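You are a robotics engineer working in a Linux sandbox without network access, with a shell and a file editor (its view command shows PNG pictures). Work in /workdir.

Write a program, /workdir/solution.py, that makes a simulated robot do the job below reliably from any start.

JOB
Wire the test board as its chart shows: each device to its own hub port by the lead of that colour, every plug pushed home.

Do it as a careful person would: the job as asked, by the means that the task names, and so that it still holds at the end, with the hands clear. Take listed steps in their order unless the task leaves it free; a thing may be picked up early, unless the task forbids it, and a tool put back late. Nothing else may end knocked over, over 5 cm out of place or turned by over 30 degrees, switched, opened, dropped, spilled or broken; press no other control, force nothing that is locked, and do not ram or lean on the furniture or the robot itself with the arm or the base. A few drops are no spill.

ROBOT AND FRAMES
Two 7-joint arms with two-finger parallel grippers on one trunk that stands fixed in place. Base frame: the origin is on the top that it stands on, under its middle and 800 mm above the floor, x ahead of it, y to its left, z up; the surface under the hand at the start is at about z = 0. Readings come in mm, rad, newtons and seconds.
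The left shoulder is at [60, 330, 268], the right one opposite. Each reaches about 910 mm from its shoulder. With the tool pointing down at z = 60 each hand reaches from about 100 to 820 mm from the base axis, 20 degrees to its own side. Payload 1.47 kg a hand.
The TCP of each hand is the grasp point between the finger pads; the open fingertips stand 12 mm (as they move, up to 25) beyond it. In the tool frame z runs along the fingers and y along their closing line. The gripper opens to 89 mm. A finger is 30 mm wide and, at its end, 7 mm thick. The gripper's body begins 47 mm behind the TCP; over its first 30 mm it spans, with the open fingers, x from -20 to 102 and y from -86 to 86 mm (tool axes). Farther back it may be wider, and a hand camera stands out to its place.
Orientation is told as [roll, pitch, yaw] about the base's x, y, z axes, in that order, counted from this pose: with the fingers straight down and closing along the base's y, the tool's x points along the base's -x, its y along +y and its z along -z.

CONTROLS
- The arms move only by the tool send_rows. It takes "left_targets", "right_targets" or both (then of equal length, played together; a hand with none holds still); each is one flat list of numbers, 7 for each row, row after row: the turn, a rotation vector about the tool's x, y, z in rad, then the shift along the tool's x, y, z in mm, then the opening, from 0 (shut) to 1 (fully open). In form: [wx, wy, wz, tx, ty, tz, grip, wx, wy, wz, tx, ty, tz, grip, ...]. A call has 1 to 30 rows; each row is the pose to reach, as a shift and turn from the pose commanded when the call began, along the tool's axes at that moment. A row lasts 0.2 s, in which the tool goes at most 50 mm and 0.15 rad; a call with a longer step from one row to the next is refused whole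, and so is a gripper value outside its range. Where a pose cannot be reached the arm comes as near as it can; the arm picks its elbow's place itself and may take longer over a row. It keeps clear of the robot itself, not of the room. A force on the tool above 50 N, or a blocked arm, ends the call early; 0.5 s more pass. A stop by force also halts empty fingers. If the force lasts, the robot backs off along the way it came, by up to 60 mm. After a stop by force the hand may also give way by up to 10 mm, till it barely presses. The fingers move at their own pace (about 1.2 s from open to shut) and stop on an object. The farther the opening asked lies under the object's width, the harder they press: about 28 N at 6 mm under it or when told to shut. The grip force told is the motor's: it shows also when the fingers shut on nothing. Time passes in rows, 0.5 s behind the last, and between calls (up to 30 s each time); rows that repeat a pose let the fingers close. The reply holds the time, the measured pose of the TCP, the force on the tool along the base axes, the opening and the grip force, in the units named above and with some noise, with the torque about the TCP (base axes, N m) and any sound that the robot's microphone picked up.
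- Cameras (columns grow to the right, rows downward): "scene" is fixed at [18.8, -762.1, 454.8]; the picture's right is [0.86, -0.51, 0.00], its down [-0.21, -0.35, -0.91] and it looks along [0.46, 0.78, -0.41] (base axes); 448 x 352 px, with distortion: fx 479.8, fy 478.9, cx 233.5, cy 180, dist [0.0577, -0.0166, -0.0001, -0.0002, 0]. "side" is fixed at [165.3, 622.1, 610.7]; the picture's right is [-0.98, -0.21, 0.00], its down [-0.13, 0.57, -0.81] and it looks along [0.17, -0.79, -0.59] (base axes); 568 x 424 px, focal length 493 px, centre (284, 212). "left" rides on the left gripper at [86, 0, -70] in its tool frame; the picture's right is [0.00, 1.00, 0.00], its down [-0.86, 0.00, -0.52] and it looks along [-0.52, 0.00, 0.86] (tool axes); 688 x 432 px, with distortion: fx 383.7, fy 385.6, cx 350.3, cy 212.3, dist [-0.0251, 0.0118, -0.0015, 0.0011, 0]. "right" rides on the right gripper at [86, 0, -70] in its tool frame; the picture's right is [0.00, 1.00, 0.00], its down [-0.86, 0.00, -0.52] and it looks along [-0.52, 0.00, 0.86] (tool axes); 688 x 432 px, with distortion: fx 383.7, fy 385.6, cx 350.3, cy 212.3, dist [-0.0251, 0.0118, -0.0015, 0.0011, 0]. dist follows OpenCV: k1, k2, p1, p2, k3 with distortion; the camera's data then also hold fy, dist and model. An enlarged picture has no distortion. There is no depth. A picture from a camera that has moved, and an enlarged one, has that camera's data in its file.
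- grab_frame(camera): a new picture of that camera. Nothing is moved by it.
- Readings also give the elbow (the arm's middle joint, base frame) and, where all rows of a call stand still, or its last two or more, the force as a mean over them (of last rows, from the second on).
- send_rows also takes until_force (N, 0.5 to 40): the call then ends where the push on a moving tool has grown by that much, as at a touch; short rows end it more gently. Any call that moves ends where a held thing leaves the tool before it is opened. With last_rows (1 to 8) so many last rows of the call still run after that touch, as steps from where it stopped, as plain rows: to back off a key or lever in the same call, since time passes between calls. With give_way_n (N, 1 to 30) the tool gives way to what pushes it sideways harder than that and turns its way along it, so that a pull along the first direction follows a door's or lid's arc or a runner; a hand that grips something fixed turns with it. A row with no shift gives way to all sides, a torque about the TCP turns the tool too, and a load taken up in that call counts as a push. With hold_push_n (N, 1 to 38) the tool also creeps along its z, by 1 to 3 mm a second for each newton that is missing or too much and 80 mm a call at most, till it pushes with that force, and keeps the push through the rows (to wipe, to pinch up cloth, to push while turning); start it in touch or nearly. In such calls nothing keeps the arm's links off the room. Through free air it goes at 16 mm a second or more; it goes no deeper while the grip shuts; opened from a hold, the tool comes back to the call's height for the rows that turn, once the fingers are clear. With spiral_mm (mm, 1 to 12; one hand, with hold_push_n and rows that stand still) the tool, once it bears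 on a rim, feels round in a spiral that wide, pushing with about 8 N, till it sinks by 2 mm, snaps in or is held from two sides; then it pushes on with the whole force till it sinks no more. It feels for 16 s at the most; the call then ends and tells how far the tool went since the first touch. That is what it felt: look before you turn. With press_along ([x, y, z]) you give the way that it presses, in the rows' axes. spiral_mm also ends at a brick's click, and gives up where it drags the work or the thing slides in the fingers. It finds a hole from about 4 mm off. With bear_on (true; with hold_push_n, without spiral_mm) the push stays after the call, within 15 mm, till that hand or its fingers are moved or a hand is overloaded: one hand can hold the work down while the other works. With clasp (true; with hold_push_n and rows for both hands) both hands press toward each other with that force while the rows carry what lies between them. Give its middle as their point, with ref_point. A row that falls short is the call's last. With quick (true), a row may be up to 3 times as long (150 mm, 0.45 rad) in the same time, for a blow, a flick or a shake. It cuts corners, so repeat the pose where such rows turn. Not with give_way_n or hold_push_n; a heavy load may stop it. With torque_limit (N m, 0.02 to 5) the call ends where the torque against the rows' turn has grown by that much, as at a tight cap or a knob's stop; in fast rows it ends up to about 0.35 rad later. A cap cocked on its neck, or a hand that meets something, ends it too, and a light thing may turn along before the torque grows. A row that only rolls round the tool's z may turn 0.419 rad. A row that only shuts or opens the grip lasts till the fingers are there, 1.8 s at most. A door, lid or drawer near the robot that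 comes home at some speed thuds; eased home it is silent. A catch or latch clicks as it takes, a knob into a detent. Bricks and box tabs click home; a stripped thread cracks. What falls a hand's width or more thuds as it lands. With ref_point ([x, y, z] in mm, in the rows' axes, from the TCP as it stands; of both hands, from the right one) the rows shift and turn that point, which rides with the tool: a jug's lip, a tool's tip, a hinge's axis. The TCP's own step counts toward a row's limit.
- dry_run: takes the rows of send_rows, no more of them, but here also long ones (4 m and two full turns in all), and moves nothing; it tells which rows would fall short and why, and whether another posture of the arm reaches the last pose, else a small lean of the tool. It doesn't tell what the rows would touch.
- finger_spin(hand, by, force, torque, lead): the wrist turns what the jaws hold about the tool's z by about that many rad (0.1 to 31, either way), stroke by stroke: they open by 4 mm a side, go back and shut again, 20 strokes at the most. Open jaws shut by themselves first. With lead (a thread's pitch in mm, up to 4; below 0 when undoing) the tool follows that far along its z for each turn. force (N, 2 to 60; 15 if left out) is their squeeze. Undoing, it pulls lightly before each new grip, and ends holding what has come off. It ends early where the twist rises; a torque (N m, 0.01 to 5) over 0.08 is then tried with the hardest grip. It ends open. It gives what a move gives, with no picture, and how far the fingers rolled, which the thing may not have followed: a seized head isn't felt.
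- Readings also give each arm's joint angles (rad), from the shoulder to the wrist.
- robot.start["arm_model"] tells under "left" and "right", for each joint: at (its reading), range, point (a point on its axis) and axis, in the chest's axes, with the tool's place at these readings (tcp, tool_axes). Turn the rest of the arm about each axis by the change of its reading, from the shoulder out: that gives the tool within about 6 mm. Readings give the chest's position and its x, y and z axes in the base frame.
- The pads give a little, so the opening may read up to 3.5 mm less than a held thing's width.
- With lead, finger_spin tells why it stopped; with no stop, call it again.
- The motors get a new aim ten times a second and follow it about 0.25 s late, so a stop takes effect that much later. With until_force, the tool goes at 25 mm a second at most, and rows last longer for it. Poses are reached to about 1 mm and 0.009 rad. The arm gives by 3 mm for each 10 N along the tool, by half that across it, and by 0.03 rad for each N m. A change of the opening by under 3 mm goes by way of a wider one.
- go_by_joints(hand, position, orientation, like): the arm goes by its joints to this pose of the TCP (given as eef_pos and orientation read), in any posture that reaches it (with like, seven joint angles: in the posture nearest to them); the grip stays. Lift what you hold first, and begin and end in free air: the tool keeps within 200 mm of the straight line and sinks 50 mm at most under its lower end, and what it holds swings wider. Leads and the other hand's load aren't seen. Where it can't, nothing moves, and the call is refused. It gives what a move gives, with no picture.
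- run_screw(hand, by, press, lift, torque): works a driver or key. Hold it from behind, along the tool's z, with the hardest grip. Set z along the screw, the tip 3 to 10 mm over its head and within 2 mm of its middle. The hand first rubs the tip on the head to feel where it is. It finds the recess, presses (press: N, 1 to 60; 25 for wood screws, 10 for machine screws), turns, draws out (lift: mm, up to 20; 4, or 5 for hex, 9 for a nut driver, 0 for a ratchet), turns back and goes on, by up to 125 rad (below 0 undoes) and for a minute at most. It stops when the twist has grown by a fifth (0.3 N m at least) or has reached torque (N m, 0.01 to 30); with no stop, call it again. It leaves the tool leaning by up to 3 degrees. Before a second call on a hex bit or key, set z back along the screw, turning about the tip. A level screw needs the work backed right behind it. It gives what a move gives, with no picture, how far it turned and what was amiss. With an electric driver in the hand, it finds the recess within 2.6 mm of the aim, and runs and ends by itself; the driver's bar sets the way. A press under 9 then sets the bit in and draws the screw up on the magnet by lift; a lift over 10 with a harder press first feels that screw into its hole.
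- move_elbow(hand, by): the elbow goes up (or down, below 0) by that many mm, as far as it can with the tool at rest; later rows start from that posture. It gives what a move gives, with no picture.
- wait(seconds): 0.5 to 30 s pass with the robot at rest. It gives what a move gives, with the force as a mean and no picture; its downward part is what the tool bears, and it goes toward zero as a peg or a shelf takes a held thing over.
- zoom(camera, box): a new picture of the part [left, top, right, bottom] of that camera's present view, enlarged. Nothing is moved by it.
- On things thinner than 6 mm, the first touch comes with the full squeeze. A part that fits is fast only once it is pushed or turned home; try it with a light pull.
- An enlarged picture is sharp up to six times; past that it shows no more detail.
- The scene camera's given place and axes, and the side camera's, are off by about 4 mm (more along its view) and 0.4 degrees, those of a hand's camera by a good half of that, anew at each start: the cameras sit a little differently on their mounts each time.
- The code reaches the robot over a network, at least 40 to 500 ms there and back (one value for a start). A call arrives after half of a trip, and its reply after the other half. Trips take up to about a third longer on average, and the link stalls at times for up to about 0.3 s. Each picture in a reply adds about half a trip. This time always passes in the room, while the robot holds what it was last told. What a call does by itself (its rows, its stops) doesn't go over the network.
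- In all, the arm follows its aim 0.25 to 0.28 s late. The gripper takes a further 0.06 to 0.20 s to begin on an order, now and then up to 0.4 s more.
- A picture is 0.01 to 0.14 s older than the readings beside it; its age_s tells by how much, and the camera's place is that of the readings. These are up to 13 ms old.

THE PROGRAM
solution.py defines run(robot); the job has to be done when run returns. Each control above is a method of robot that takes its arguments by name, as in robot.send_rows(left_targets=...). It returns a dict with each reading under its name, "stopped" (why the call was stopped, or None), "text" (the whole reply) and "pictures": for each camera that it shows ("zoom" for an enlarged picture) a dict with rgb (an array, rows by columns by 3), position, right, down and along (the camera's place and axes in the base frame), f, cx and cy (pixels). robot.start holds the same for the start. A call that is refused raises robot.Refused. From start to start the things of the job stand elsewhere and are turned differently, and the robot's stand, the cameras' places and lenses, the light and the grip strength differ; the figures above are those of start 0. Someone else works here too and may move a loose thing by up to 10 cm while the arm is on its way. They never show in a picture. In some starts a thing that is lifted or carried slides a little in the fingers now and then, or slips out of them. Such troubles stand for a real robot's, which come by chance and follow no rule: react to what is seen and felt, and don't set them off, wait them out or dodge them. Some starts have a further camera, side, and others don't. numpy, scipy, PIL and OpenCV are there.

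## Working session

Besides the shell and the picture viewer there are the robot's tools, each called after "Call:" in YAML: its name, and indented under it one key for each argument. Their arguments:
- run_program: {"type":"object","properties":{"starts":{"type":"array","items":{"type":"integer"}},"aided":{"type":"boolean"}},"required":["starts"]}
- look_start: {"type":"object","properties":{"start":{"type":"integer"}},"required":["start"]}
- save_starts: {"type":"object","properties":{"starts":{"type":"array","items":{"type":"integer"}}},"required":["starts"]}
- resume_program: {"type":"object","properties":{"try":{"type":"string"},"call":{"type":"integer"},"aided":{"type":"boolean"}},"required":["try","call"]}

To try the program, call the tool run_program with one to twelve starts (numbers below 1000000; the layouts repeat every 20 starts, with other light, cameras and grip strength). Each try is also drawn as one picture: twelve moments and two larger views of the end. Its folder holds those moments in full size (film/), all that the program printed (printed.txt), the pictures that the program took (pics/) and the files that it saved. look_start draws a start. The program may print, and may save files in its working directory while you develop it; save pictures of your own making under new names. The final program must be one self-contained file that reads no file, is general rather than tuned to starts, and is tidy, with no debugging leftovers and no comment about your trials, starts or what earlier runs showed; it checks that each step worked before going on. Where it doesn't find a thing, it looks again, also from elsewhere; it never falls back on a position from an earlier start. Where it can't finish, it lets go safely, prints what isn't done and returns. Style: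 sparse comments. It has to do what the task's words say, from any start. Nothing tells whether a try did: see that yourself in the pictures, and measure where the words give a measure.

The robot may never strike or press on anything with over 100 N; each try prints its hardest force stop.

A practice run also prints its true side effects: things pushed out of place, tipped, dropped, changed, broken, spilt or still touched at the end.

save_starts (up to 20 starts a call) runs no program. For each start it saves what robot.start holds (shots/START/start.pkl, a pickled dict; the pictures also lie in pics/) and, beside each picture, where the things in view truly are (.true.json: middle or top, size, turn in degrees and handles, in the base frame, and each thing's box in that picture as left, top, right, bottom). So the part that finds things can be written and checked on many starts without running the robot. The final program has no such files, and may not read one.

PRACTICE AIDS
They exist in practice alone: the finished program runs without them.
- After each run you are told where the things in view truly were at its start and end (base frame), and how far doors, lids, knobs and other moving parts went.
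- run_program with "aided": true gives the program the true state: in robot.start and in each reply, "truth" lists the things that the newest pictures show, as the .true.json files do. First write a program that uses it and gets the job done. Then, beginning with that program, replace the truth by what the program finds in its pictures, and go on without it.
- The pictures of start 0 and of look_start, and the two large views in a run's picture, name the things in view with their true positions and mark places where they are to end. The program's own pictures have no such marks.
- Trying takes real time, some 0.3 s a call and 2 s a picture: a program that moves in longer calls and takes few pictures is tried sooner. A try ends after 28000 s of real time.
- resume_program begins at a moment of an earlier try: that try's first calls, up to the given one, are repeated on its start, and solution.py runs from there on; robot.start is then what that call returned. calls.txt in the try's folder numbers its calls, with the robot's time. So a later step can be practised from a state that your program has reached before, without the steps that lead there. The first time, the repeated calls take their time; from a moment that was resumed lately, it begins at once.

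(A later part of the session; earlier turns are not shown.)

Call:
run_program:
  starts: [700,701,702,703,705,707,710,718,709,712,716,717]

```text
start 700: the program ran to its end; ended at 675 s after 259 calls; force stops 0; side effects: none; picture: runs/028_start700/film.png
truly, at the start (base frame, mm): green lead middle [210.0, 193.0, 3.0]; green plug middle [337.0, 163.0, 7.0], turned -117.0 degrees; green plug middle [308.0, 106.0, 7.0], turned -117.0 degrees; red lead middle [212.0, -13.0, 5.0]; red plug middle [334.0, 17.0, 7.0], turned -95.0 degrees; red plug middle [342.0, -48.0, 7.0], turned -90.0 degrees; blue lead middle [238.0, -72.0, 3.0]; blue plug middle [365.0, -91.0, 7.0], turned -117.0 degrees; blue plug middle [342.0, -155.0, 7.0], turned -111.0 degrees; yellow lead middle [266.0, -226.0, 3.0]; yellow plug middle [396.0, -213.0, 7.0], turned -98.0 degrees; yellow plug middle [387.0, -276.0, 7.0], turned -98.0 degrees; blue chip capsule middle [162.0, 215.0, 6.0], turned -180.0 degrees; brass ballast ring middle [172.0, 265.0, 6.0], turned 180.0 degrees
truly, at the end (base frame, mm): green lead middle [330.0, 12.0, 28.0]; green plug middle [439.0, -79.0, 40.0], turned -90.0 degrees; green plug middle [439.0, 80.0, 40.0], turned -19.0 degrees; red lead middle [322.0, -102.0, 20.0]; red plug middle [439.0, -3.0, 40.0], turned -90.0 degrees; red plug middle [438.0, -200.0, 39.0], turned 168.0 degrees; blue lead middle [319.0, -202.0, 18.0]; blue plug middle [439.0, -117.0, 40.0], turned -90.0 degrees; blue plug middle [439.0, -285.0, 40.0], turned -90.0 degrees; yellow lead middle [323.0, 53.0, 21.0]; yellow plug middle [439.0, 165.0, 40.0], turned -90.0 degrees; yellow plug middle [439.0, -41.0, 40.0], turned -90.0 degrees; carrier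 leaflet middle [449.0, 520.0, 133.0], turned -90.0 degrees; red funnel insert middle [230.0, 445.0, 14.0], turned 180.0 degrees; numbered carrier body middle [168.0, 442.0, 15.0], turned -160.0 degrees; ribbed carrier foot middle [197.0, 510.0, 9.0], turned -180.0 degrees
All four leads are wired as the chart shows, every plug pushed home.

start 701: the program ran to its end; ended at 699 s after 239 calls; force stops 0; side effects: none; picture: runs/028_start701/film.png
truly, at the start (base frame, mm): green lead middle [272.0, 147.0, 3.0]; green plug middle [395.0, 191.0, 7.0], turned -84.0 degrees; green plug middle [401.0, 127.0, 7.0], turned -84.0 degrees; red lead middle [224.0, -32.0, 3.0]; red plug middle [331.0, 43.0, 7.0], turned -69.0 degrees; red plug middle [354.0, -16.0, 7.0], turned -69.0 degrees; blue lead middle [216.0, -133.0, 3.0]; blue plug middle [345.0, -114.0, 7.0], turned -96.0 degrees; blue plug middle [339.0, -178.0, 7.0], turned -96.0 degrees; yellow lead middle [221.0, -325.0, 3.0]; yellow plug middle [329.0, -251.0, 7.0], turned -69.0 degrees; yellow plug middle [351.0, -311.0, 7.0], turned -69.0 degrees; blue chip capsule middle [162.0, 215.0, 6.0], turned 180.0 degrees; brass ballast ring middle [172.0, 265.0, 6.0], turned 180.0 degrees
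truly, at the end (base frame, mm): green lead middle [329.0, 12.0, 28.0]; green plug middle [438.0, -79.0, 39.0], turned -90.0 degrees; green plug middle [439.0, 80.0, 40.0], turned 9.0 degrees; red lead middle [321.0, -102.0, 19.0]; red plug middle [439.0, -3.0, 40.0], turned -90.0 degrees; red plug middle [438.0, -200.0, 39.0], turned -90.0 degrees; blue lead middle [320.0, -201.0, 17.0]; blue plug middle [439.0, -117.0, 40.0], turned -90.0 degrees; blue plug middle [439.0, -285.0, 40.0], turned -90.0 degrees; yellow lead middle [324.0, 52.0, 21.0]; yellow plug middle [439.0, 165.0, 40.0], turned -90.0 degrees; yellow plug middle [439.0, -41.0, 40.0], turned -90.0 degrees; carrier leaflet middle [449.0, 520.0, 133.0], turned -90.0 degrees; red funnel insert middle [230.0, 445.0, 14.0], turned 180.0 degrees; numbered carrier body middle [168.0, 442.0, 15.0], turned -160.0 degrees; ribbed carrier foot middle [197.0, 510.0, 9.0], turned 180.0 degrees
All four leads are wired as the chart shows, every plug pushed home.

start 702: the program ran to its end; ended at 613 s after 240 calls; force stops 0; side effects: none; picture: runs/028_start702/film.png
truly, at the start (base frame, mm): green lead middle [236.0, 179.0, 3.0]; green plug middle [362.0, 143.0, 7.0], turned -120.0 degrees; green plug middle [330.0, 88.0, 7.0], turned -120.0 degrees; red lead middle [215.0, 0.0, 3.0]; red plug middle [345.0, 18.0, 7.0], turned -96.0 degrees; red plug middle [338.0, -45.0, 7.0], turned -96.0 degrees; blue lead middle [279.0, -129.0, 3.0]; blue plug middle [404.0, -95.0, 7.0], turned -89.0 degrees; blue plug middle [406.0, -159.0, 7.0], turned -89.0 degrees; yellow lead middle [194.0, -312.0, 3.0]; yellow plug middle [294.0, -228.0, 7.0], turned -64.0 degrees; yellow plug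 middle [322.0, -286.0, 7.0], turned -64.0 degrees
truly, at the end (base frame, mm): green lead middle [330.0, 11.0, 28.0]; green plug middle [438.0, -79.0, 39.0], turned -90.0 degrees; green plug middle [439.0, 80.0, 40.0], turned 155.0 degrees; red lead middle [322.0, -102.0, 19.0]; red plug middle [439.0, -3.0, 40.0], turned -90.0 degrees; red plug middle [439.0, -200.0, 40.0], turned -90.0 degrees; blue lead middle [320.0, -201.0, 17.0]; blue plug middle [439.0, -117.0, 40.0], turned -90.0 degrees; blue plug middle [439.0, -285.0, 40.0], turned -90.0 degrees; yellow lead middle [323.0, 52.0, 20.0]; yellow plug middle [439.0, 165.0, 40.0], turned -90.0 degrees; yellow plug middle [439.0, -41.0, 40.0], turned -90.0 degrees; carrier leaflet middle [449.0, 520.0, 133.0], turned -90.0 degrees; red funnel insert middle [230.0, 445.0, 14.0], turned 180.0 degrees; numbered carrier body middle [168.0, 442.0, 15.0], turned -160.0 degrees; ribbed carrier foot middle [197.0, 510.0, 9.0], turned -180.0 degrees
All four leads are wired as the chart shows, every plug pushed home.

start 703: the program ran to its end; ended at 638 s after 241 calls; force stops 0; side effects: none; picture: runs/028_start703/film.png
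truly, at the start (base frame, mm): green lead middle [137.0, 50.0, 4.0]; green plug middle [261.0, 84.0, 8.0], turned -90.0 degrees; green plug middle [265.0, 20.0, 7.0], turned -89.0 degrees; red lead middle [266.0, 71.0, 3.0]; red plug middle [391.0, 110.0, 7.0], turned -87.0 degrees; red plug middle [395.0, 46.0, 7.0], turned -87.0 degrees; blue lead middle [222.0, -174.0, 3.0]; blue plug middle [306.0, -74.0, 7.0], turned -54.0 degrees; blue plug middle [344.0, -126.0, 7.0], turned -54.0 degrees; yellow lead middle [187.0, -310.0, 3.0]; yellow plug middle [282.0, -220.0, 7.0], turned -60.0 degrees; yellow plug middle [313.0, -276.0, 7.0], turned -60.0 degrees
truly, at the end (base frame, mm): green lead middle [330.0, 11.0, 28.0]; green plug middle [438.0, -79.0, 39.0], turned -90.0 degrees; green plug middle [439.0, 80.0, 40.0], turned -72.0 degrees; red lead middle [322.0, -102.0, 19.0]; red plug middle [439.0, -3.0, 40.0], turned -90.0 degrees; red plug middle [439.0, -200.0, 40.0], turned -90.0 degrees; blue lead middle [319.0, -201.0, 16.0]; blue plug middle [439.0, -117.0, 40.0], turned -90.0 degrees; blue plug middle [438.0, -285.0, 39.0], turned -90.0 degrees; yellow lead middle [324.0, 52.0, 21.0]; yellow plug middle [439.0, 165.0, 40.0], turned -90.0 degrees; yellow plug middle [439.0, -41.0, 40.0], turned -90.0 degrees; carrier leaflet middle [449.0, 520.0, 133.0], turned -90.0 degrees
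All four leads are wired as the chart shows, every plug pushed home.

start 705: the program ran to its end; ended at 691 s after 237 calls; force stops 0; side effects: none; picture: runs/028_start705/film.png
truly, at the start (base frame, mm): green lead middle [273.0, 91.0, 4.0]; green plug middle [369.0, 180.0, 7.0], turned -63.0 degrees; green plug middle [399.0, 123.0, 7.0], turned -61.0 degrees; red lead middle [261.0, 51.0, 4.0]; red plug middle [391.0, 64.0, 8.0], turned -100.0 degrees; red plug middle [381.0, 0.0, 7.0], turned -97.0 degrees; blue lead middle [227.0, -78.0, 3.0]; blue plug middle [357.0, -93.0, 7.0], turned -111.0 degrees; blue plug middle [334.0, -153.0, 7.0], turned -111.0 degrees; yellow lead middle [188.0, -228.0, 3.0]; yellow plug middle [317.0, -212.0, 7.0], turned -97.0 degrees; yellow plug middle [309.0, -276.0, 7.0], turned -97.0 degrees
truly, at the end (base frame, mm): green lead middle [317.0, 4.0, 20.0]; green plug middle [439.0, 80.0, 40.0], turned -90.0 degrees; green plug middle [438.0, -79.0, 39.0], turned -1.0 degrees; red lead middle [322.0, -101.0, 18.0]; red plug middle [439.0, -3.0, 40.0], turned -90.0 degrees; red plug middle [439.0, -200.0, 40.0], turned -90.0 degrees; blue lead middle [319.0, -201.0, 16.0]; blue plug middle [438.0, -117.0, 39.0], turned -90.0 degrees; blue plug middle [438.0, -285.0, 39.0], turned -90.0 degrees; yellow lead middle [322.0, 60.0, 24.0]; yellow plug middle [439.0, 165.0, 40.0], turned -90.0 degrees; yellow plug middle [439.0, -41.0, 40.0], turned -90.0 degrees; carrier leaflet middle [449.0, 520.0, 133.0], turned -90.0 degrees; red funnel insert middle [230.0, 445.0, 14.0], turned 180.0 degrees; numbered carrier body middle [168.0, 442.0, 15.0], turned -160.0 degrees; ribbed carrier foot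 middle [197.0, 510.0, 9.0], turned 180.0 degrees
All four leads are wired as the chart shows, every plug pushed home.

start 707: the program ran to its end; ended at 643 s after 238 calls; force stops 0; side effects: none; picture: runs/028_start707/film.png
truly, at the start (base frame, mm): green lead middle [238.0, 77.0, 3.0]; green plug middle [341.0, 158.0, 7.0], turned -66.0 degrees; green plug middle [367.0, 99.0, 7.0], turned -66.0 degrees; red lead middle [259.0, -12.0, 3.0]; red plug middle [384.0, 28.0, 7.0], turned -87.0 degrees; red plug middle [388.0, -36.0, 7.0], turned -87.0 degrees; blue lead middle [235.0, -119.0, 3.0]; blue plug middle [359.0, -79.0, 7.0], turned -86.0 degrees; blue plug middle [363.0, -143.0, 7.0], turned -86.0 degrees; yellow lead middle [179.0, -217.0, 3.0]; yellow plug middle [309.0, -227.0, 7.0], turned -109.0 degrees; yellow plug middle [289.0, -288.0, 7.0], turned -109.0 degrees; blue chip capsule middle [162.0, 215.0, 6.0], turned 180.0 degrees; brass ballast ring middle [172.0, 265.0, 6.0], turned 180.0 degrees
truly, at the end (base frame, mm): green lead middle [318.0, 0.0, 18.0]; green plug middle [439.0, 80.0, 40.0], turned -90.0 degrees; green plug middle [438.0, -79.0, 39.0], turned -90.0 degrees; red lead middle [322.0, -102.0, 19.0]; red plug middle [439.0, -3.0, 40.0], turned -90.0 degrees; red plug middle [439.0, -200.0, 40.0], turned -90.0 degrees; blue lead middle [319.0, -201.0, 17.0]; blue plug middle [439.0, -117.0, 40.0], turned -90.0 degrees; blue plug middle [438.0, -285.0, 39.0], turned -90.0 degrees; yellow lead middle [323.0, 59.0, 21.0]; yellow plug middle [439.0, 165.0, 40.0], turned -90.0 degrees; yellow plug middle [439.0, -41.0, 40.0], turned -90.0 degrees; carrier leaflet middle [449.0, 520.0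, 133.0], turned -90.0 degrees; red funnel insert middle [230.0, 445.0, 14.0], turned 180.0 degrees; numbered carrier body middle [168.0, 442.0, 15.0], turned -160.0 degrees; ribbed carrier foot middle [197.0, 510.0, 9.0], turned 180.0 degrees
All four leads are wired as the chart shows, every plug pushed home.

start 710: the program ran to its end; ended at 610 s after 239 calls; force stops 0; side effects: none; picture: runs/028_start710/film.png
truly, at the start (base frame, mm): green lead middle [201.0, 180.0, 3.0]; green plug middle [332.0, 186.0, 7.0], turned -102.0 degrees; green plug middle [319.0, 123.0, 7.0], turned -102.0 degrees; red lead middle [251.0, -23.0, 3.0]; red plug middle [378.0, 5.0, 7.0], turned -92.0 degrees; red plug middle [376.0, -59.0, 7.0], turned -92.0 degrees; blue lead middle [243.0, -137.0, 3.0]; blue plug middle [372.0, -121.0, 7.0], turned -97.0 degrees; blue plug middle [365.0, -184.0, 7.0], turned -97.0 degrees; yellow lead middle [232.0, -297.0, 3.0]; yellow plug middle [358.0, -266.0, 7.0], turned -90.0 degrees; yellow plug middle [358.0, -330.0, 7.0], turned -90.0 degrees; blue chip capsule middle [161.0, 210.0, 6.0], turned -176.0 degrees; brass ballast ring middle [172.0, 265.0, 6.0], turned 180.0 degrees
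truly, at the end (base frame, mm): green lead middle [330.0, 11.0, 29.0]; green plug middle [439.0, -79.0, 40.0], turned -90.0 degrees; green plug middle [439.0, 80.0, 40.0], turned -73.0 degrees; red lead middle [322.0, -102.0, 20.0]; red plug middle [439.0, -3.0, 40.0], turned -90.0 degrees; red plug middle [439.0, -200.0, 40.0], turned -90.0 degrees; blue lead middle [319.0, -201.0, 17.0]; blue plug middle [439.0, -117.0, 40.0], turned -90.0 degrees; blue plug middle [438.0, -285.0, 39.0], turned -90.0 degrees; yellow lead middle [324.0, 51.0, 21.0]; yellow plug middle [439.0, 165.0, 40.0], turned -90.0 degrees; yellow plug middle [439.0, -41.0, 40.0], turned -90.0 degrees; carrier leaflet middle [449.0, 520.0, 133.0], turned -90.0 degrees; red funnel insert middle [230.0, 445.0, 14.0], turned 180.0 degrees; numbered carrier body middle [168.0, 442.0, 15.0], turned -160.0 degrees; ribbed carrier foot middle [197.0, 510.0, 9.0], turned 180.0 degrees
All four leads are wired as the chart shows, every plug pushed home.

start 718: the program ran to its end; ended at 589 s after 220 calls; force stops 0; side effects: none; picture: runs/028_start718/film.png
truly, at the start (base frame, mm): green lead middle [203.0, 159.0, 3.0]; green plug middle [334.0, 137.0, 7.0], turned -117.0 degrees; green plug middle [305.0, 80.0, 7.0], turned -117.0 degrees; red lead middle [272.0, 27.0, 3.0]; red plug middle [401.0, 12.0, 7.0], turned -111.0 degrees; red plug middle [379.0, -48.0, 7.0], turned -111.0 degrees; blue lead middle [268.0, -174.0, 4.0]; blue plug middle [381.0, -118.0, 7.0], turned -75.0 degrees; blue plug middle [398.0, -180.0, 7.0], turned -75.0 degrees; yellow lead middle [186.0, -175.0, 3.0]; yellow plug middle [315.0, -192.0, 7.0], turned -112.0 degrees; yellow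 plug middle [292.0, -252.0, 7.0], turned -112.0 degrees; blue chip capsule middle [162.0, 215.0, 6.0], turned 180.0 degrees
truly, at the end (base frame, mm): green lead middle [329.0, 11.0, 27.0]; green plug middle [438.0, -79.0, 39.0], turned -91.0 degrees; green plug middle [439.0, 80.0, 40.0], turned 16.0 degrees; red lead middle [322.0, -99.0, 18.0]; red plug middle [439.0, -3.0, 40.0], turned -90.0 degrees; red plug middle [438.0, -200.0, 39.0], turned -90.0 degrees; blue lead middle [319.0, -200.0, 18.0]; blue plug middle [439.0, -117.0, 40.0], turned -90.0 degrees; blue plug middle [438.0, -285.0, 40.0], turned -91.0 degrees; yellow lead middle [324.0, 53.0, 19.0]; yellow plug middle [439.0, 165.0, 40.0], turned -90.0 degrees; yellow plug middle [439.0, -41.0, 40.0], turned -90.0 degrees; carrier leaflet middle [449.0, 520.0, 133.0], turned -90.0 degrees
All four leads are wired as the chart shows, every plug pushed home.

start 709: the program ran to its end; ended at 629 s after 238 calls; force stops 0; side effects: none; picture: runs/028_start709/film.png
truly, at the start (base frame, mm): green lead middle [133.0, 43.0, 3.0]; green plug middle [260.0, 74.0, 7.0], turned -91.0 degrees; green plug middle [259.0, 10.0, 7.0], turned -92.0 degrees; red lead middle [253.0, -12.0, 3.0]; red plug middle [367.0, 51.0, 7.0], turned -76.0 degrees; red plug middle [384.0, -11.0, 7.0], turned -75.0 degrees; blue lead middle [209.0, -154.0, 3.0]; blue plug middle [328.0, -100.0, 7.0], turned -80.0 degrees; blue plug middle [339.0, -163.0, 7.0], turned -80.0 degrees; yellow lead middle [278.0, -202.0, 3.0]; yellow plug middle [407.0, -170.0, 7.0], turned -124.0 degrees; yellow plug middle [371.0, -223.0, 7.0], turned -124.0 degrees; blue chip capsule middle [162.0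, 215.0, 6.0], turned 180.0 degrees; brass ballast ring middle [172.0, 265.0, 6.0], turned 180.0 degrees
truly, at the end (base frame, mm): green lead middle [318.0, -1.0, 18.0]; green plug middle [439.0, 80.0, 40.0], turned -90.0 degrees; green plug middle [438.0, -79.0, 39.0], turned -90.0 degrees; red lead middle [322.0, -102.0, 18.0]; red plug middle [439.0, -3.0, 40.0], turned -90.0 degrees; red plug middle [438.0, -200.0, 39.0], turned -90.0 degrees; blue lead middle [320.0, -201.0, 17.0]; blue plug middle [439.0, -117.0, 40.0], turned -90.0 degrees; blue plug middle [439.0, -285.0, 40.0], turned -90.0 degrees; yellow lead middle [336.0, 33.0, 22.0]; yellow plug middle [439.0, 165.0, 40.0], turned -90.0 degrees; yellow plug middle [439.0, -41.0, 40.0], turned -90.0 degrees; carrier leaflet middle [449.0, 520.0, 133.0], turned -90.0 degrees; red funnel insert middle [230.0, 445.0, 14.0], turned 180.0 degrees; numbered carrier body middle [168.0, 442.0, 15.0], turned -160.0 degrees; ribbed carrier foot middle [197.0, 510.0, 9.0], turned 180.0 degrees
All four leads are wired as the chart shows, every plug pushed home.

start 712: the program ran to its end; ended at 616 s after 239 calls; force stops 0; side effects: none; picture: runs/028_start712/film.png
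truly, at the start (base frame, mm): green lead middle [166.0, 98.0, 4.0]; green plug middle [289.0, 144.0, 7.0], turned -84.0 degrees; green plug middle [296.0, 80.0, 7.0], turned -84.0 degrees; red lead middle [282.0, 81.0, 3.0]; red plug middle [404.0, 129.0, 7.0], turned -83.0 degrees; red plug middle [412.0, 65.0, 7.0], turned -83.0 degrees; blue lead middle [239.0, -139.0, 4.0]; blue plug middle [366.0, -93.0, 7.0], turned -84.0 degrees; blue plug middle [364.0, -162.0, 7.0], turned -83.0 degrees; yellow lead middle [246.0, -217.0, 3.0]; yellow plug middle [377.0, -221.0, 7.0], turned -100.0 degrees; yellow plug middle [359.0, -281.0, 7.0], turned -107.0 degrees; blue chip capsule middle [162.0, 215.0, 6.0], turned 180.0 degrees; brass ballast ring middle [172.0, 265.0, 6.0], turned 180.0 degrees
truly, at the end (base frame, mm): green lead middle [318.0, 0.0, 21.0]; green plug middle [439.0, 80.0, 40.0], turned -90.0 degrees; green plug middle [439.0, -79.0, 40.0], turned -111.0 degrees; red lead middle [322.0, -103.0, 18.0]; red plug middle [439.0, -3.0, 40.0], turned -90.0 degrees; red plug middle [439.0, -200.0, 40.0], turned -90.0 degrees; blue lead middle [320.0, -201.0, 17.0]; blue plug middle [439.0, -117.0, 40.0], turned -90.0 degrees; blue plug middle [439.0, -285.0, 40.0], turned -90.0 degrees; yellow lead middle [323.0, 59.0, 22.0]; yellow plug middle [439.0, 165.0, 41.0], turned -90.0 degrees; yellow plug middle [439.0, -41.0, 40.0], turned -90.0 degrees; carrier leaflet middle [449.0, 520.0, 133.0], turned -90.0 degrees; red funnel insert middle [230.0, 445.0, 14.0], turned 180.0 degrees; numbered carrier body middle [168.0, 442.0, 15.0], turned -160.0 degrees; ribbed carrier foot middle [197.0, 510.0, 9.0], turned 180.0 degrees
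All four leads are wired as the chart shows, every plug pushed home.

start 716: the program ran to its end; ended at 714 s after 242 calls; force stops 0; side effects: none; picture: runs/028_start716/film.png
truly, at the start (base frame, mm): green lead middle [153.0, 46.0, 4.0]; green plug middle [277.0, 87.0, 7.0], turned -86.0 degrees; green plug middle [282.0, 22.0, 7.0], turned -86.0 degrees; red lead middle [284.0, 88.0, 3.0]; red plug middle [414.0, 74.0, 7.0], turned -110.0 degrees; red plug middle [392.0, 14.0, 7.0], turned -110.0 degrees; blue lead middle [225.0, -97.0, 3.0]; blue plug middle [355.0, -111.0, 7.0], turned -111.0 degrees; blue plug middle [332.0, -171.0, 7.0], turned -111.0 degrees; yellow lead middle [174.0, -302.0, 3.0]; yellow plug middle [300.0, -268.0, 7.0], turned -89.0 degrees; yellow plug middle [301.0, -332.0, 7.0], turned -89.0 degrees
truly, at the end (base frame, mm): green lead middle [330.0, -39.0, 28.0]; green plug middle [439.0, -129.0, 40.0], turned -90.0 degrees; green plug middle [439.0, 30.0, 40.0], turned 33.0 degrees; red lead middle [322.0, -152.0, 19.0]; red plug middle [439.0, -53.0, 40.0], turned -90.0 degrees; red plug middle [439.0, -250.0, 40.0], turned -90.0 degrees; blue lead middle [319.0, -251.0, 16.0]; blue plug middle [439.0, -167.0, 40.0], turned -90.0 degrees; blue plug middle [438.0, -335.0, 39.0], turned -90.0 degrees; yellow lead middle [324.0, 2.0, 21.0]; yellow plug middle [439.0, 115.0, 40.0], turned -90.0 degrees; yellow plug middle [439.0, -91.0, 40.0], turned -90.0 degrees; carrier leaflet middle [449.0, 470.0, 133.0], turned -90.0 degrees; red funnel insert middle [230.0, 395.0, 14.0], turned 180.0 degrees; ribbed carrier foot middle [197.0, 460.0, 9.0], turned 180.0 degrees
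All four leads are wired as the chart shows, every plug pushed home.

start 717: the program ran to its end; ended at 597 s after 221 calls; force stops 0; side effects: none; picture: runs/028_start717/film.png
truly, at the start (base frame, mm): green lead middle [144.0, 66.0, 3.0]; green plug middle [257.0, 130.0, 7.0], turned -75.0 degrees; green plug middle [274.0, 68.0, 7.0], turned -75.0 degrees; red lead middle [291.0, 31.0, 3.0]; red plug middle [407.0, 97.0, 7.0], turned -79.0 degrees; red plug middle [419.0, 34.0, 7.0], turned -79.0 degrees; blue lead middle [263.0, -222.0, 3.0]; blue plug middle [346.0, -122.0, 7.0], turned -56.0 degrees; blue plug middle [384.0, -174.0, 7.0], turned -55.0 degrees; yellow lead middle [153.0, -195.0, 4.0]; yellow plug middle [267.0, -132.0, 7.0], turned -76.0 degrees; yellow plug middle [284.0, -200.0, 7.0], turned -78.0 degrees; blue chip capsule middle [162.0, 215.0, 6.0], turned 180.0 degrees; brass ballast ring middle [172.0, 265.0, 6.0], turned 180.0 degrees
truly, at the end (base frame, mm): green lead middle [318.0, 0.0, 19.0]; green plug middle [439.0, 80.0, 40.0], turned -90.0 degrees; green plug middle [439.0, -79.0, 40.0], turned -90.0 degrees; red lead middle [322.0, -102.0, 21.0]; red plug middle [439.0, -3.0, 40.0], turned -90.0 degrees; red plug middle [439.0, -200.0, 40.0], turned -90.0 degrees; blue lead middle [328.0, -208.0, 27.0]; blue plug middle [439.0, -285.0, 40.0], turned -178.0 degrees; blue plug middle [439.0, -117.0, 40.0], turned -90.0 degrees; yellow lead middle [323.0, 59.0, 21.0]; yellow plug middle [439.0, 165.0, 40.0], turned -90.0 degrees; yellow plug middle [439.0, -41.0, 40.0], turned -90.0 degrees; carrier leaflet middle [449.0, 520.0, 133.0], turned -90.0 degrees; red funnel insert middle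 [230.0, 445.0, 14.0], turned 180.0 degrees; numbered carrier body middle [168.0, 442.0, 15.0], turned -160.0 degrees; ribbed carrier foot middle [197.0, 510.0, 9.0], turned 180.0 degrees
All four leads are wired as the chart shows, every plug pushed home.
```

```bash
cd /workdir; md5sum solution.py runs/028_start700/solution.py; for d in runs/027_* runs/028_*; do python3 - $d <<'E'
import sys,re
d=sys.argv[1]
L=[l.split() for l in open(d+'/calls.txt') if l[0].isdigit()]
s=''.join({'send_rows':'m','grab_frame':'P','dry_run':'d','go_by_joints':'J'}.get(l[3],'?') for l in L)
t=[float(l[1]) for l in L]
o=[]
for m in re.finditer(r'd+m+P[mJ]*P?',s):
    n=m.group(0)
    o.append(f"{t[m.start()]:.0f}:{n.count('d')}d{n.count('m')}m")
print(d[-3:],len(o),' '.join(o))
if d.endswith(('616','700')): print('   ',s)
E
done; sed -n 160,200p runs/027_start616/calls.txt | tr '\n' ';'; ls runs/027_start616/pics | head -100 | tr '\n' ' '
```

```text
6236159b912e88f78839153809201d57  solution.py
6236159b912e88f78839153809201d57  runs/028_start700/solution.py
604 10 45:2d11m 81:2d11m 116:1d16m 202:1d13m 239:1d16m 325:1d13m 368:1d16m 455:1d13m 497:1d17m 599:1d13m
606 10 46:2d11m 80:2d11m 114:1d16m 201:1d13m 238:1d16m 321:1d13m 362:1d16m 450:1d13m 492:1d17m 593:1d13m
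608 10 52:2d11m 92:2d11m 131:1d16m 223:1d13m 266:1d16m 355:1d13m 402:1d16m 493:1d13m 534:1d17m 641:1d13m
609 11 45:2d11m 81:2d11m 116:2d11m 149:1d16m 236:1d13m 274:1d16m 358:1d13m 394:1d17m 481:1d13m 516:1d17m 618:1d13m
611 10 48:2d11m 86:2d11m 124:1d16m 212:1d13m 252:1d16m 340:1d13m 382:1d16m 473:1d13m 517:1d17m 622:1d13m
612 10 53:2d11m 95:2d11m 136:1d16m 228:1d13m 271:1d17m 367:1d13m 415:1d17m 509:1d13m 550:1d17m 657:1d13m
613 10 42:2d11m 74:2d11m 107:1d16m 191:1d13m 226:1d16m 308:1d13m 342:1d17m 427:1d13m 462:1d17m 560:1d13m
614 10 51:2d11m 84:2d11m 117:1d16m 201:1d13m 238:1d16m 319:1d13m 354:1d17m 441:1d13m 475:1d17m 575:1d13m
615 10 43:2d11m 76:2d11m 110:1d16m 193:1d13m 230:1d16m 310:1d13m 348:1d16m 432:1d13m 472:1d17m 572:1d13m
616 11 46:2d11m 82:2d11m 118:1d16m 203:1d13m 241:1d16m 328:1d13m 377:1d12m 409:1d17m 498:1d13m 535:1d17m 637:1d13m
    mmmPmPmPmPmPmPmPmPmPmPmPmPddmPmmmmmmmmmmPmPmPddmPmmmmmmmmmmPmPmPdmPmmmmmmmmmmmmmmmPmPmPdmPmmmmmmmmmmmmPmPmPdmPmmmmmmmmmmmmmmmPmPmPdmPmmmmmmmmmmmmPmPJmPmPmPmPdmmmmmmmmmmmPmPmPdmPmmmmmmmmmmmmmmmmPmPmPdmPmmmmmmmmmmmmPmPmPdmPmmmmmmmmmmmmmmmmPmPmPdmPmmmmmmmmmmmmPmPmP
617 9 52:2d11m 96:1d17m 195:1d13m 239:1d16m 331:1d13m 372:1d17m 467:1d13m 509:1d17m 613:1d13m
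619 10 50:2d11m 88:2d11m 126:1d16m 216:1d13m 257:1d16m 345:1d13m 385:1d17m 478:1d13m 520:1d17m 626:1d13m
700 11 52:2d11m 89:2d11m 125:2d11m 157:1d16m 244:1d13m 280:1d16m 365:1d13m 406:1d16m 495:1d13m 538:1d17m 640:1d13m
    mmJmPmPmPmPmPmPmPmPmPmPmPmPddmPmmmmmmmmmmPmPmPddmPmmmmmmmmmmPmPmPddmPmmmmmmmmmmPmPmPdmPmmmmmmmmmmmmmmmPmPmPdmPmmmmmmmmmmmmPmPmPdmPmmmmmmmmmmmmmmmPmPmPdmPmmmmmmmmmmmmPmPJmPdmPmmmmmmmmmmmmmmmPmPmPdmPmmmmmmmmmmmmPmPJmPdmPmmmmmmmmmmmmmmmmPmPmPdmPmmmmmmmmmmmmPmPmP
701 10 53:2d11m 92:2d11m 132:1d16m 225:1d13m 268:1d16m 363:1d13m 410:1d16m 503:1d13m 552:1d17m 658:1d13m
702 10 49:2d11m 84:2d11m 118:1d16m 200:1d13m 236:1d16m 319:1d13m 355:1d16m 442:1d13m 482:1d17m 581:1d13m
703 10 44:2d11m 80:2d11m 116:1d17m 206:1d13m 244:1d17m 331:1d13m 368:1d17m 459:1d13m 502:1d17m 603:1d13m
705 10 53:2d11m 94:2d11m 137:1d16m 230:1d13m 274:1d16m 365:1d13m 408:1d16m 501:1d13m 543:1d17m 651:1d13m
707 10 47:2d11m 84:2d11m 121:1d16m 209:1d13m 248:1d16m 334:1d13m 377:1d16m 466:1d13m 503:1d17m 607:1d13m
709 10 44:2d11m 81:2d11m 118:1d16m 206:1d13m 244:1d16m 330:1d13m 367:1d17m 456:1d13m 492:1d17m 592:1d13m
710 10 43:2d11m 75:2d11m 108:1d16m 192:1d13m 230:1d16m 311:1d13m 350:1d16m 437:1d13m 478:1d17m 577:1d13m
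712 10 44:2d11m 79:2d11m 114:1d16m 199:1d13m 237:1d17m 324:1d13m 361:1d17m 448:1d13m 483:1d17m 583:1d13m
716 10 60:2d11m 102:2d11m 144:1d16m 237:1d13m 281:1d17m 377:1d13m 422:1d17m 519:1d13m 565:1d17m 674:1d13m
717 9 47:2d11m 86:1d17m 179:1d13m 219:1d16m 304:1d13m 341:1d17m 429:1d13m 465:1d17m 562:1d13m
718 9 44:2d11m 79:1d16m 163:1d13m 203:1d16m 286:1d13m 327:1d16m 416:1d13m 458:1d17m 556:1d13m
160 381.0 s send_rows;161 383.3 s send_rows;162 384.7 s send_rows;163 386.2 s send_rows;164 392.7 s send_rows;165 395.8 s send_rows;166 396.7 s send_rows;167 398.2 s send_rows;168 399.9 s send_rows;169 402.1 s send_rows;170 402.3 s grab_frame;171 404.3 s send_rows;172 404.5 s grab_frame;173 406.6 s send_rows;174 406.8 s grab_frame;175 409.3 s dry_run;176 412.4 s send_rows;177 412.6 s grab_frame;178 413.7 s send_rows;179 416.0 s send_rows;180 417.5 s send_rows;181 419.0 s send_rows;182 439.9 s send_rows;183 444.5 s send_rows;184 464.4 s send_rows;185 465.9 s send_rows;186 478.3 s send_rows;187 479.8 s send_rows;188 482.1 s send_rows;189 484.4 s send_rows;190 485.3 s send_rows;191 487.0 s send_rows;192 488.7 s send_rows;193 491.2 s send_rows;194 491.4 s grab_frame;195 493.3 s send_rows;196 493.5 s grab_frame;197 495.6 s send_rows;198 495.8 s grab_frame;199 498.1 s dry_run;200 500.8 s send_rows;000_left.json 000_left.png 000_right.json 000_right.png 000_scene.json 000_scene.png 000_side.json 000_side.png 005_right.json 005_right.png 007_right.json 007_right.png 010_right.json 010_right.png 012_right.json 012_right.png 015_right.json 015_right.png 017_right.json 017_right.png 019_right.json 019_right.png 022_right.json 022_right.png 025_right.json 025_right.png 027_right.json 027_right.png 030_right.json 030_right.png 032_right.json 032_right.png 037_right.json 037_right.png 051_right.json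 051_right.png 054_right.json 054_right.png 056_right.json 056_right.png 061_right.json 061_right.png 075_right.json 075_right.png 077_right.json 077_right.png 080_right.json 080_right.png 084_right.json 084_right.png 105_right.json 105_right.png 107_right.json 107_right.png 109_right.json 109_right.png 113_right.json 113_right.png 128_right.json 128_right.png 130_right.json 130_right.png 132_right.json 132_right.png 135_right.json 135_right.png 155_right.json 155_right.png 157_right.json 157_right.png 159_right.json 159_right.png 163_right.json 163_right.png 177_right.json 177_right.png 179_right.json 179_right.png 182_right.json 182_right.png 185_right.json 185_right.png 187_right.json 187_right.png 189_right.json 189_right.png 203_right.json 203_right.png 205_right.json 205_right.png 207_right.json 207_right.png 210_right.json 210_right.png 231_right.json 231_right.png 233_right.json 233_right.png 235_right.json 235_right.png 
```

View /workdir/runs/028_start700/film.png

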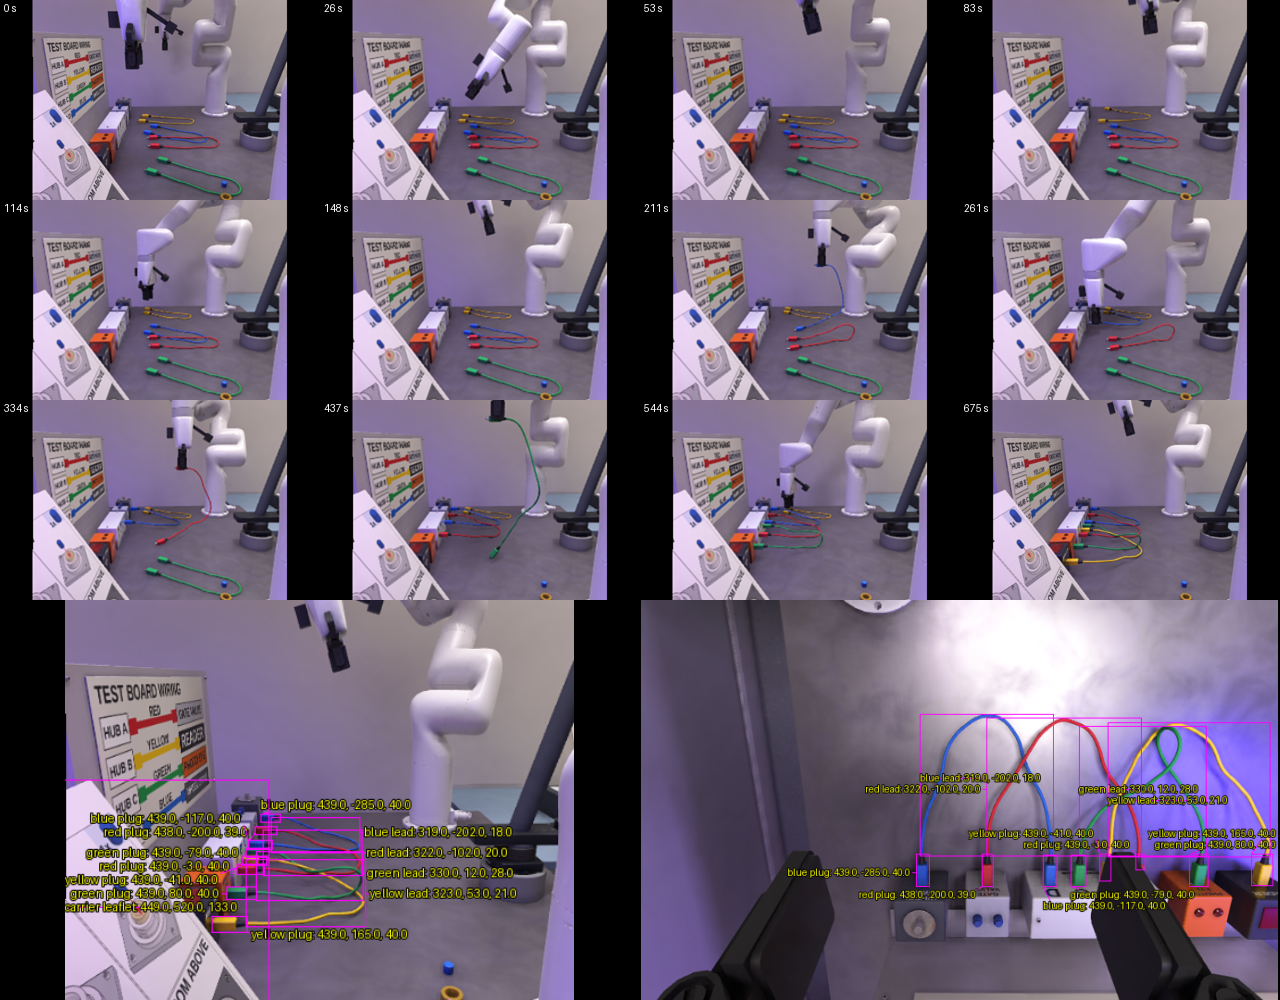

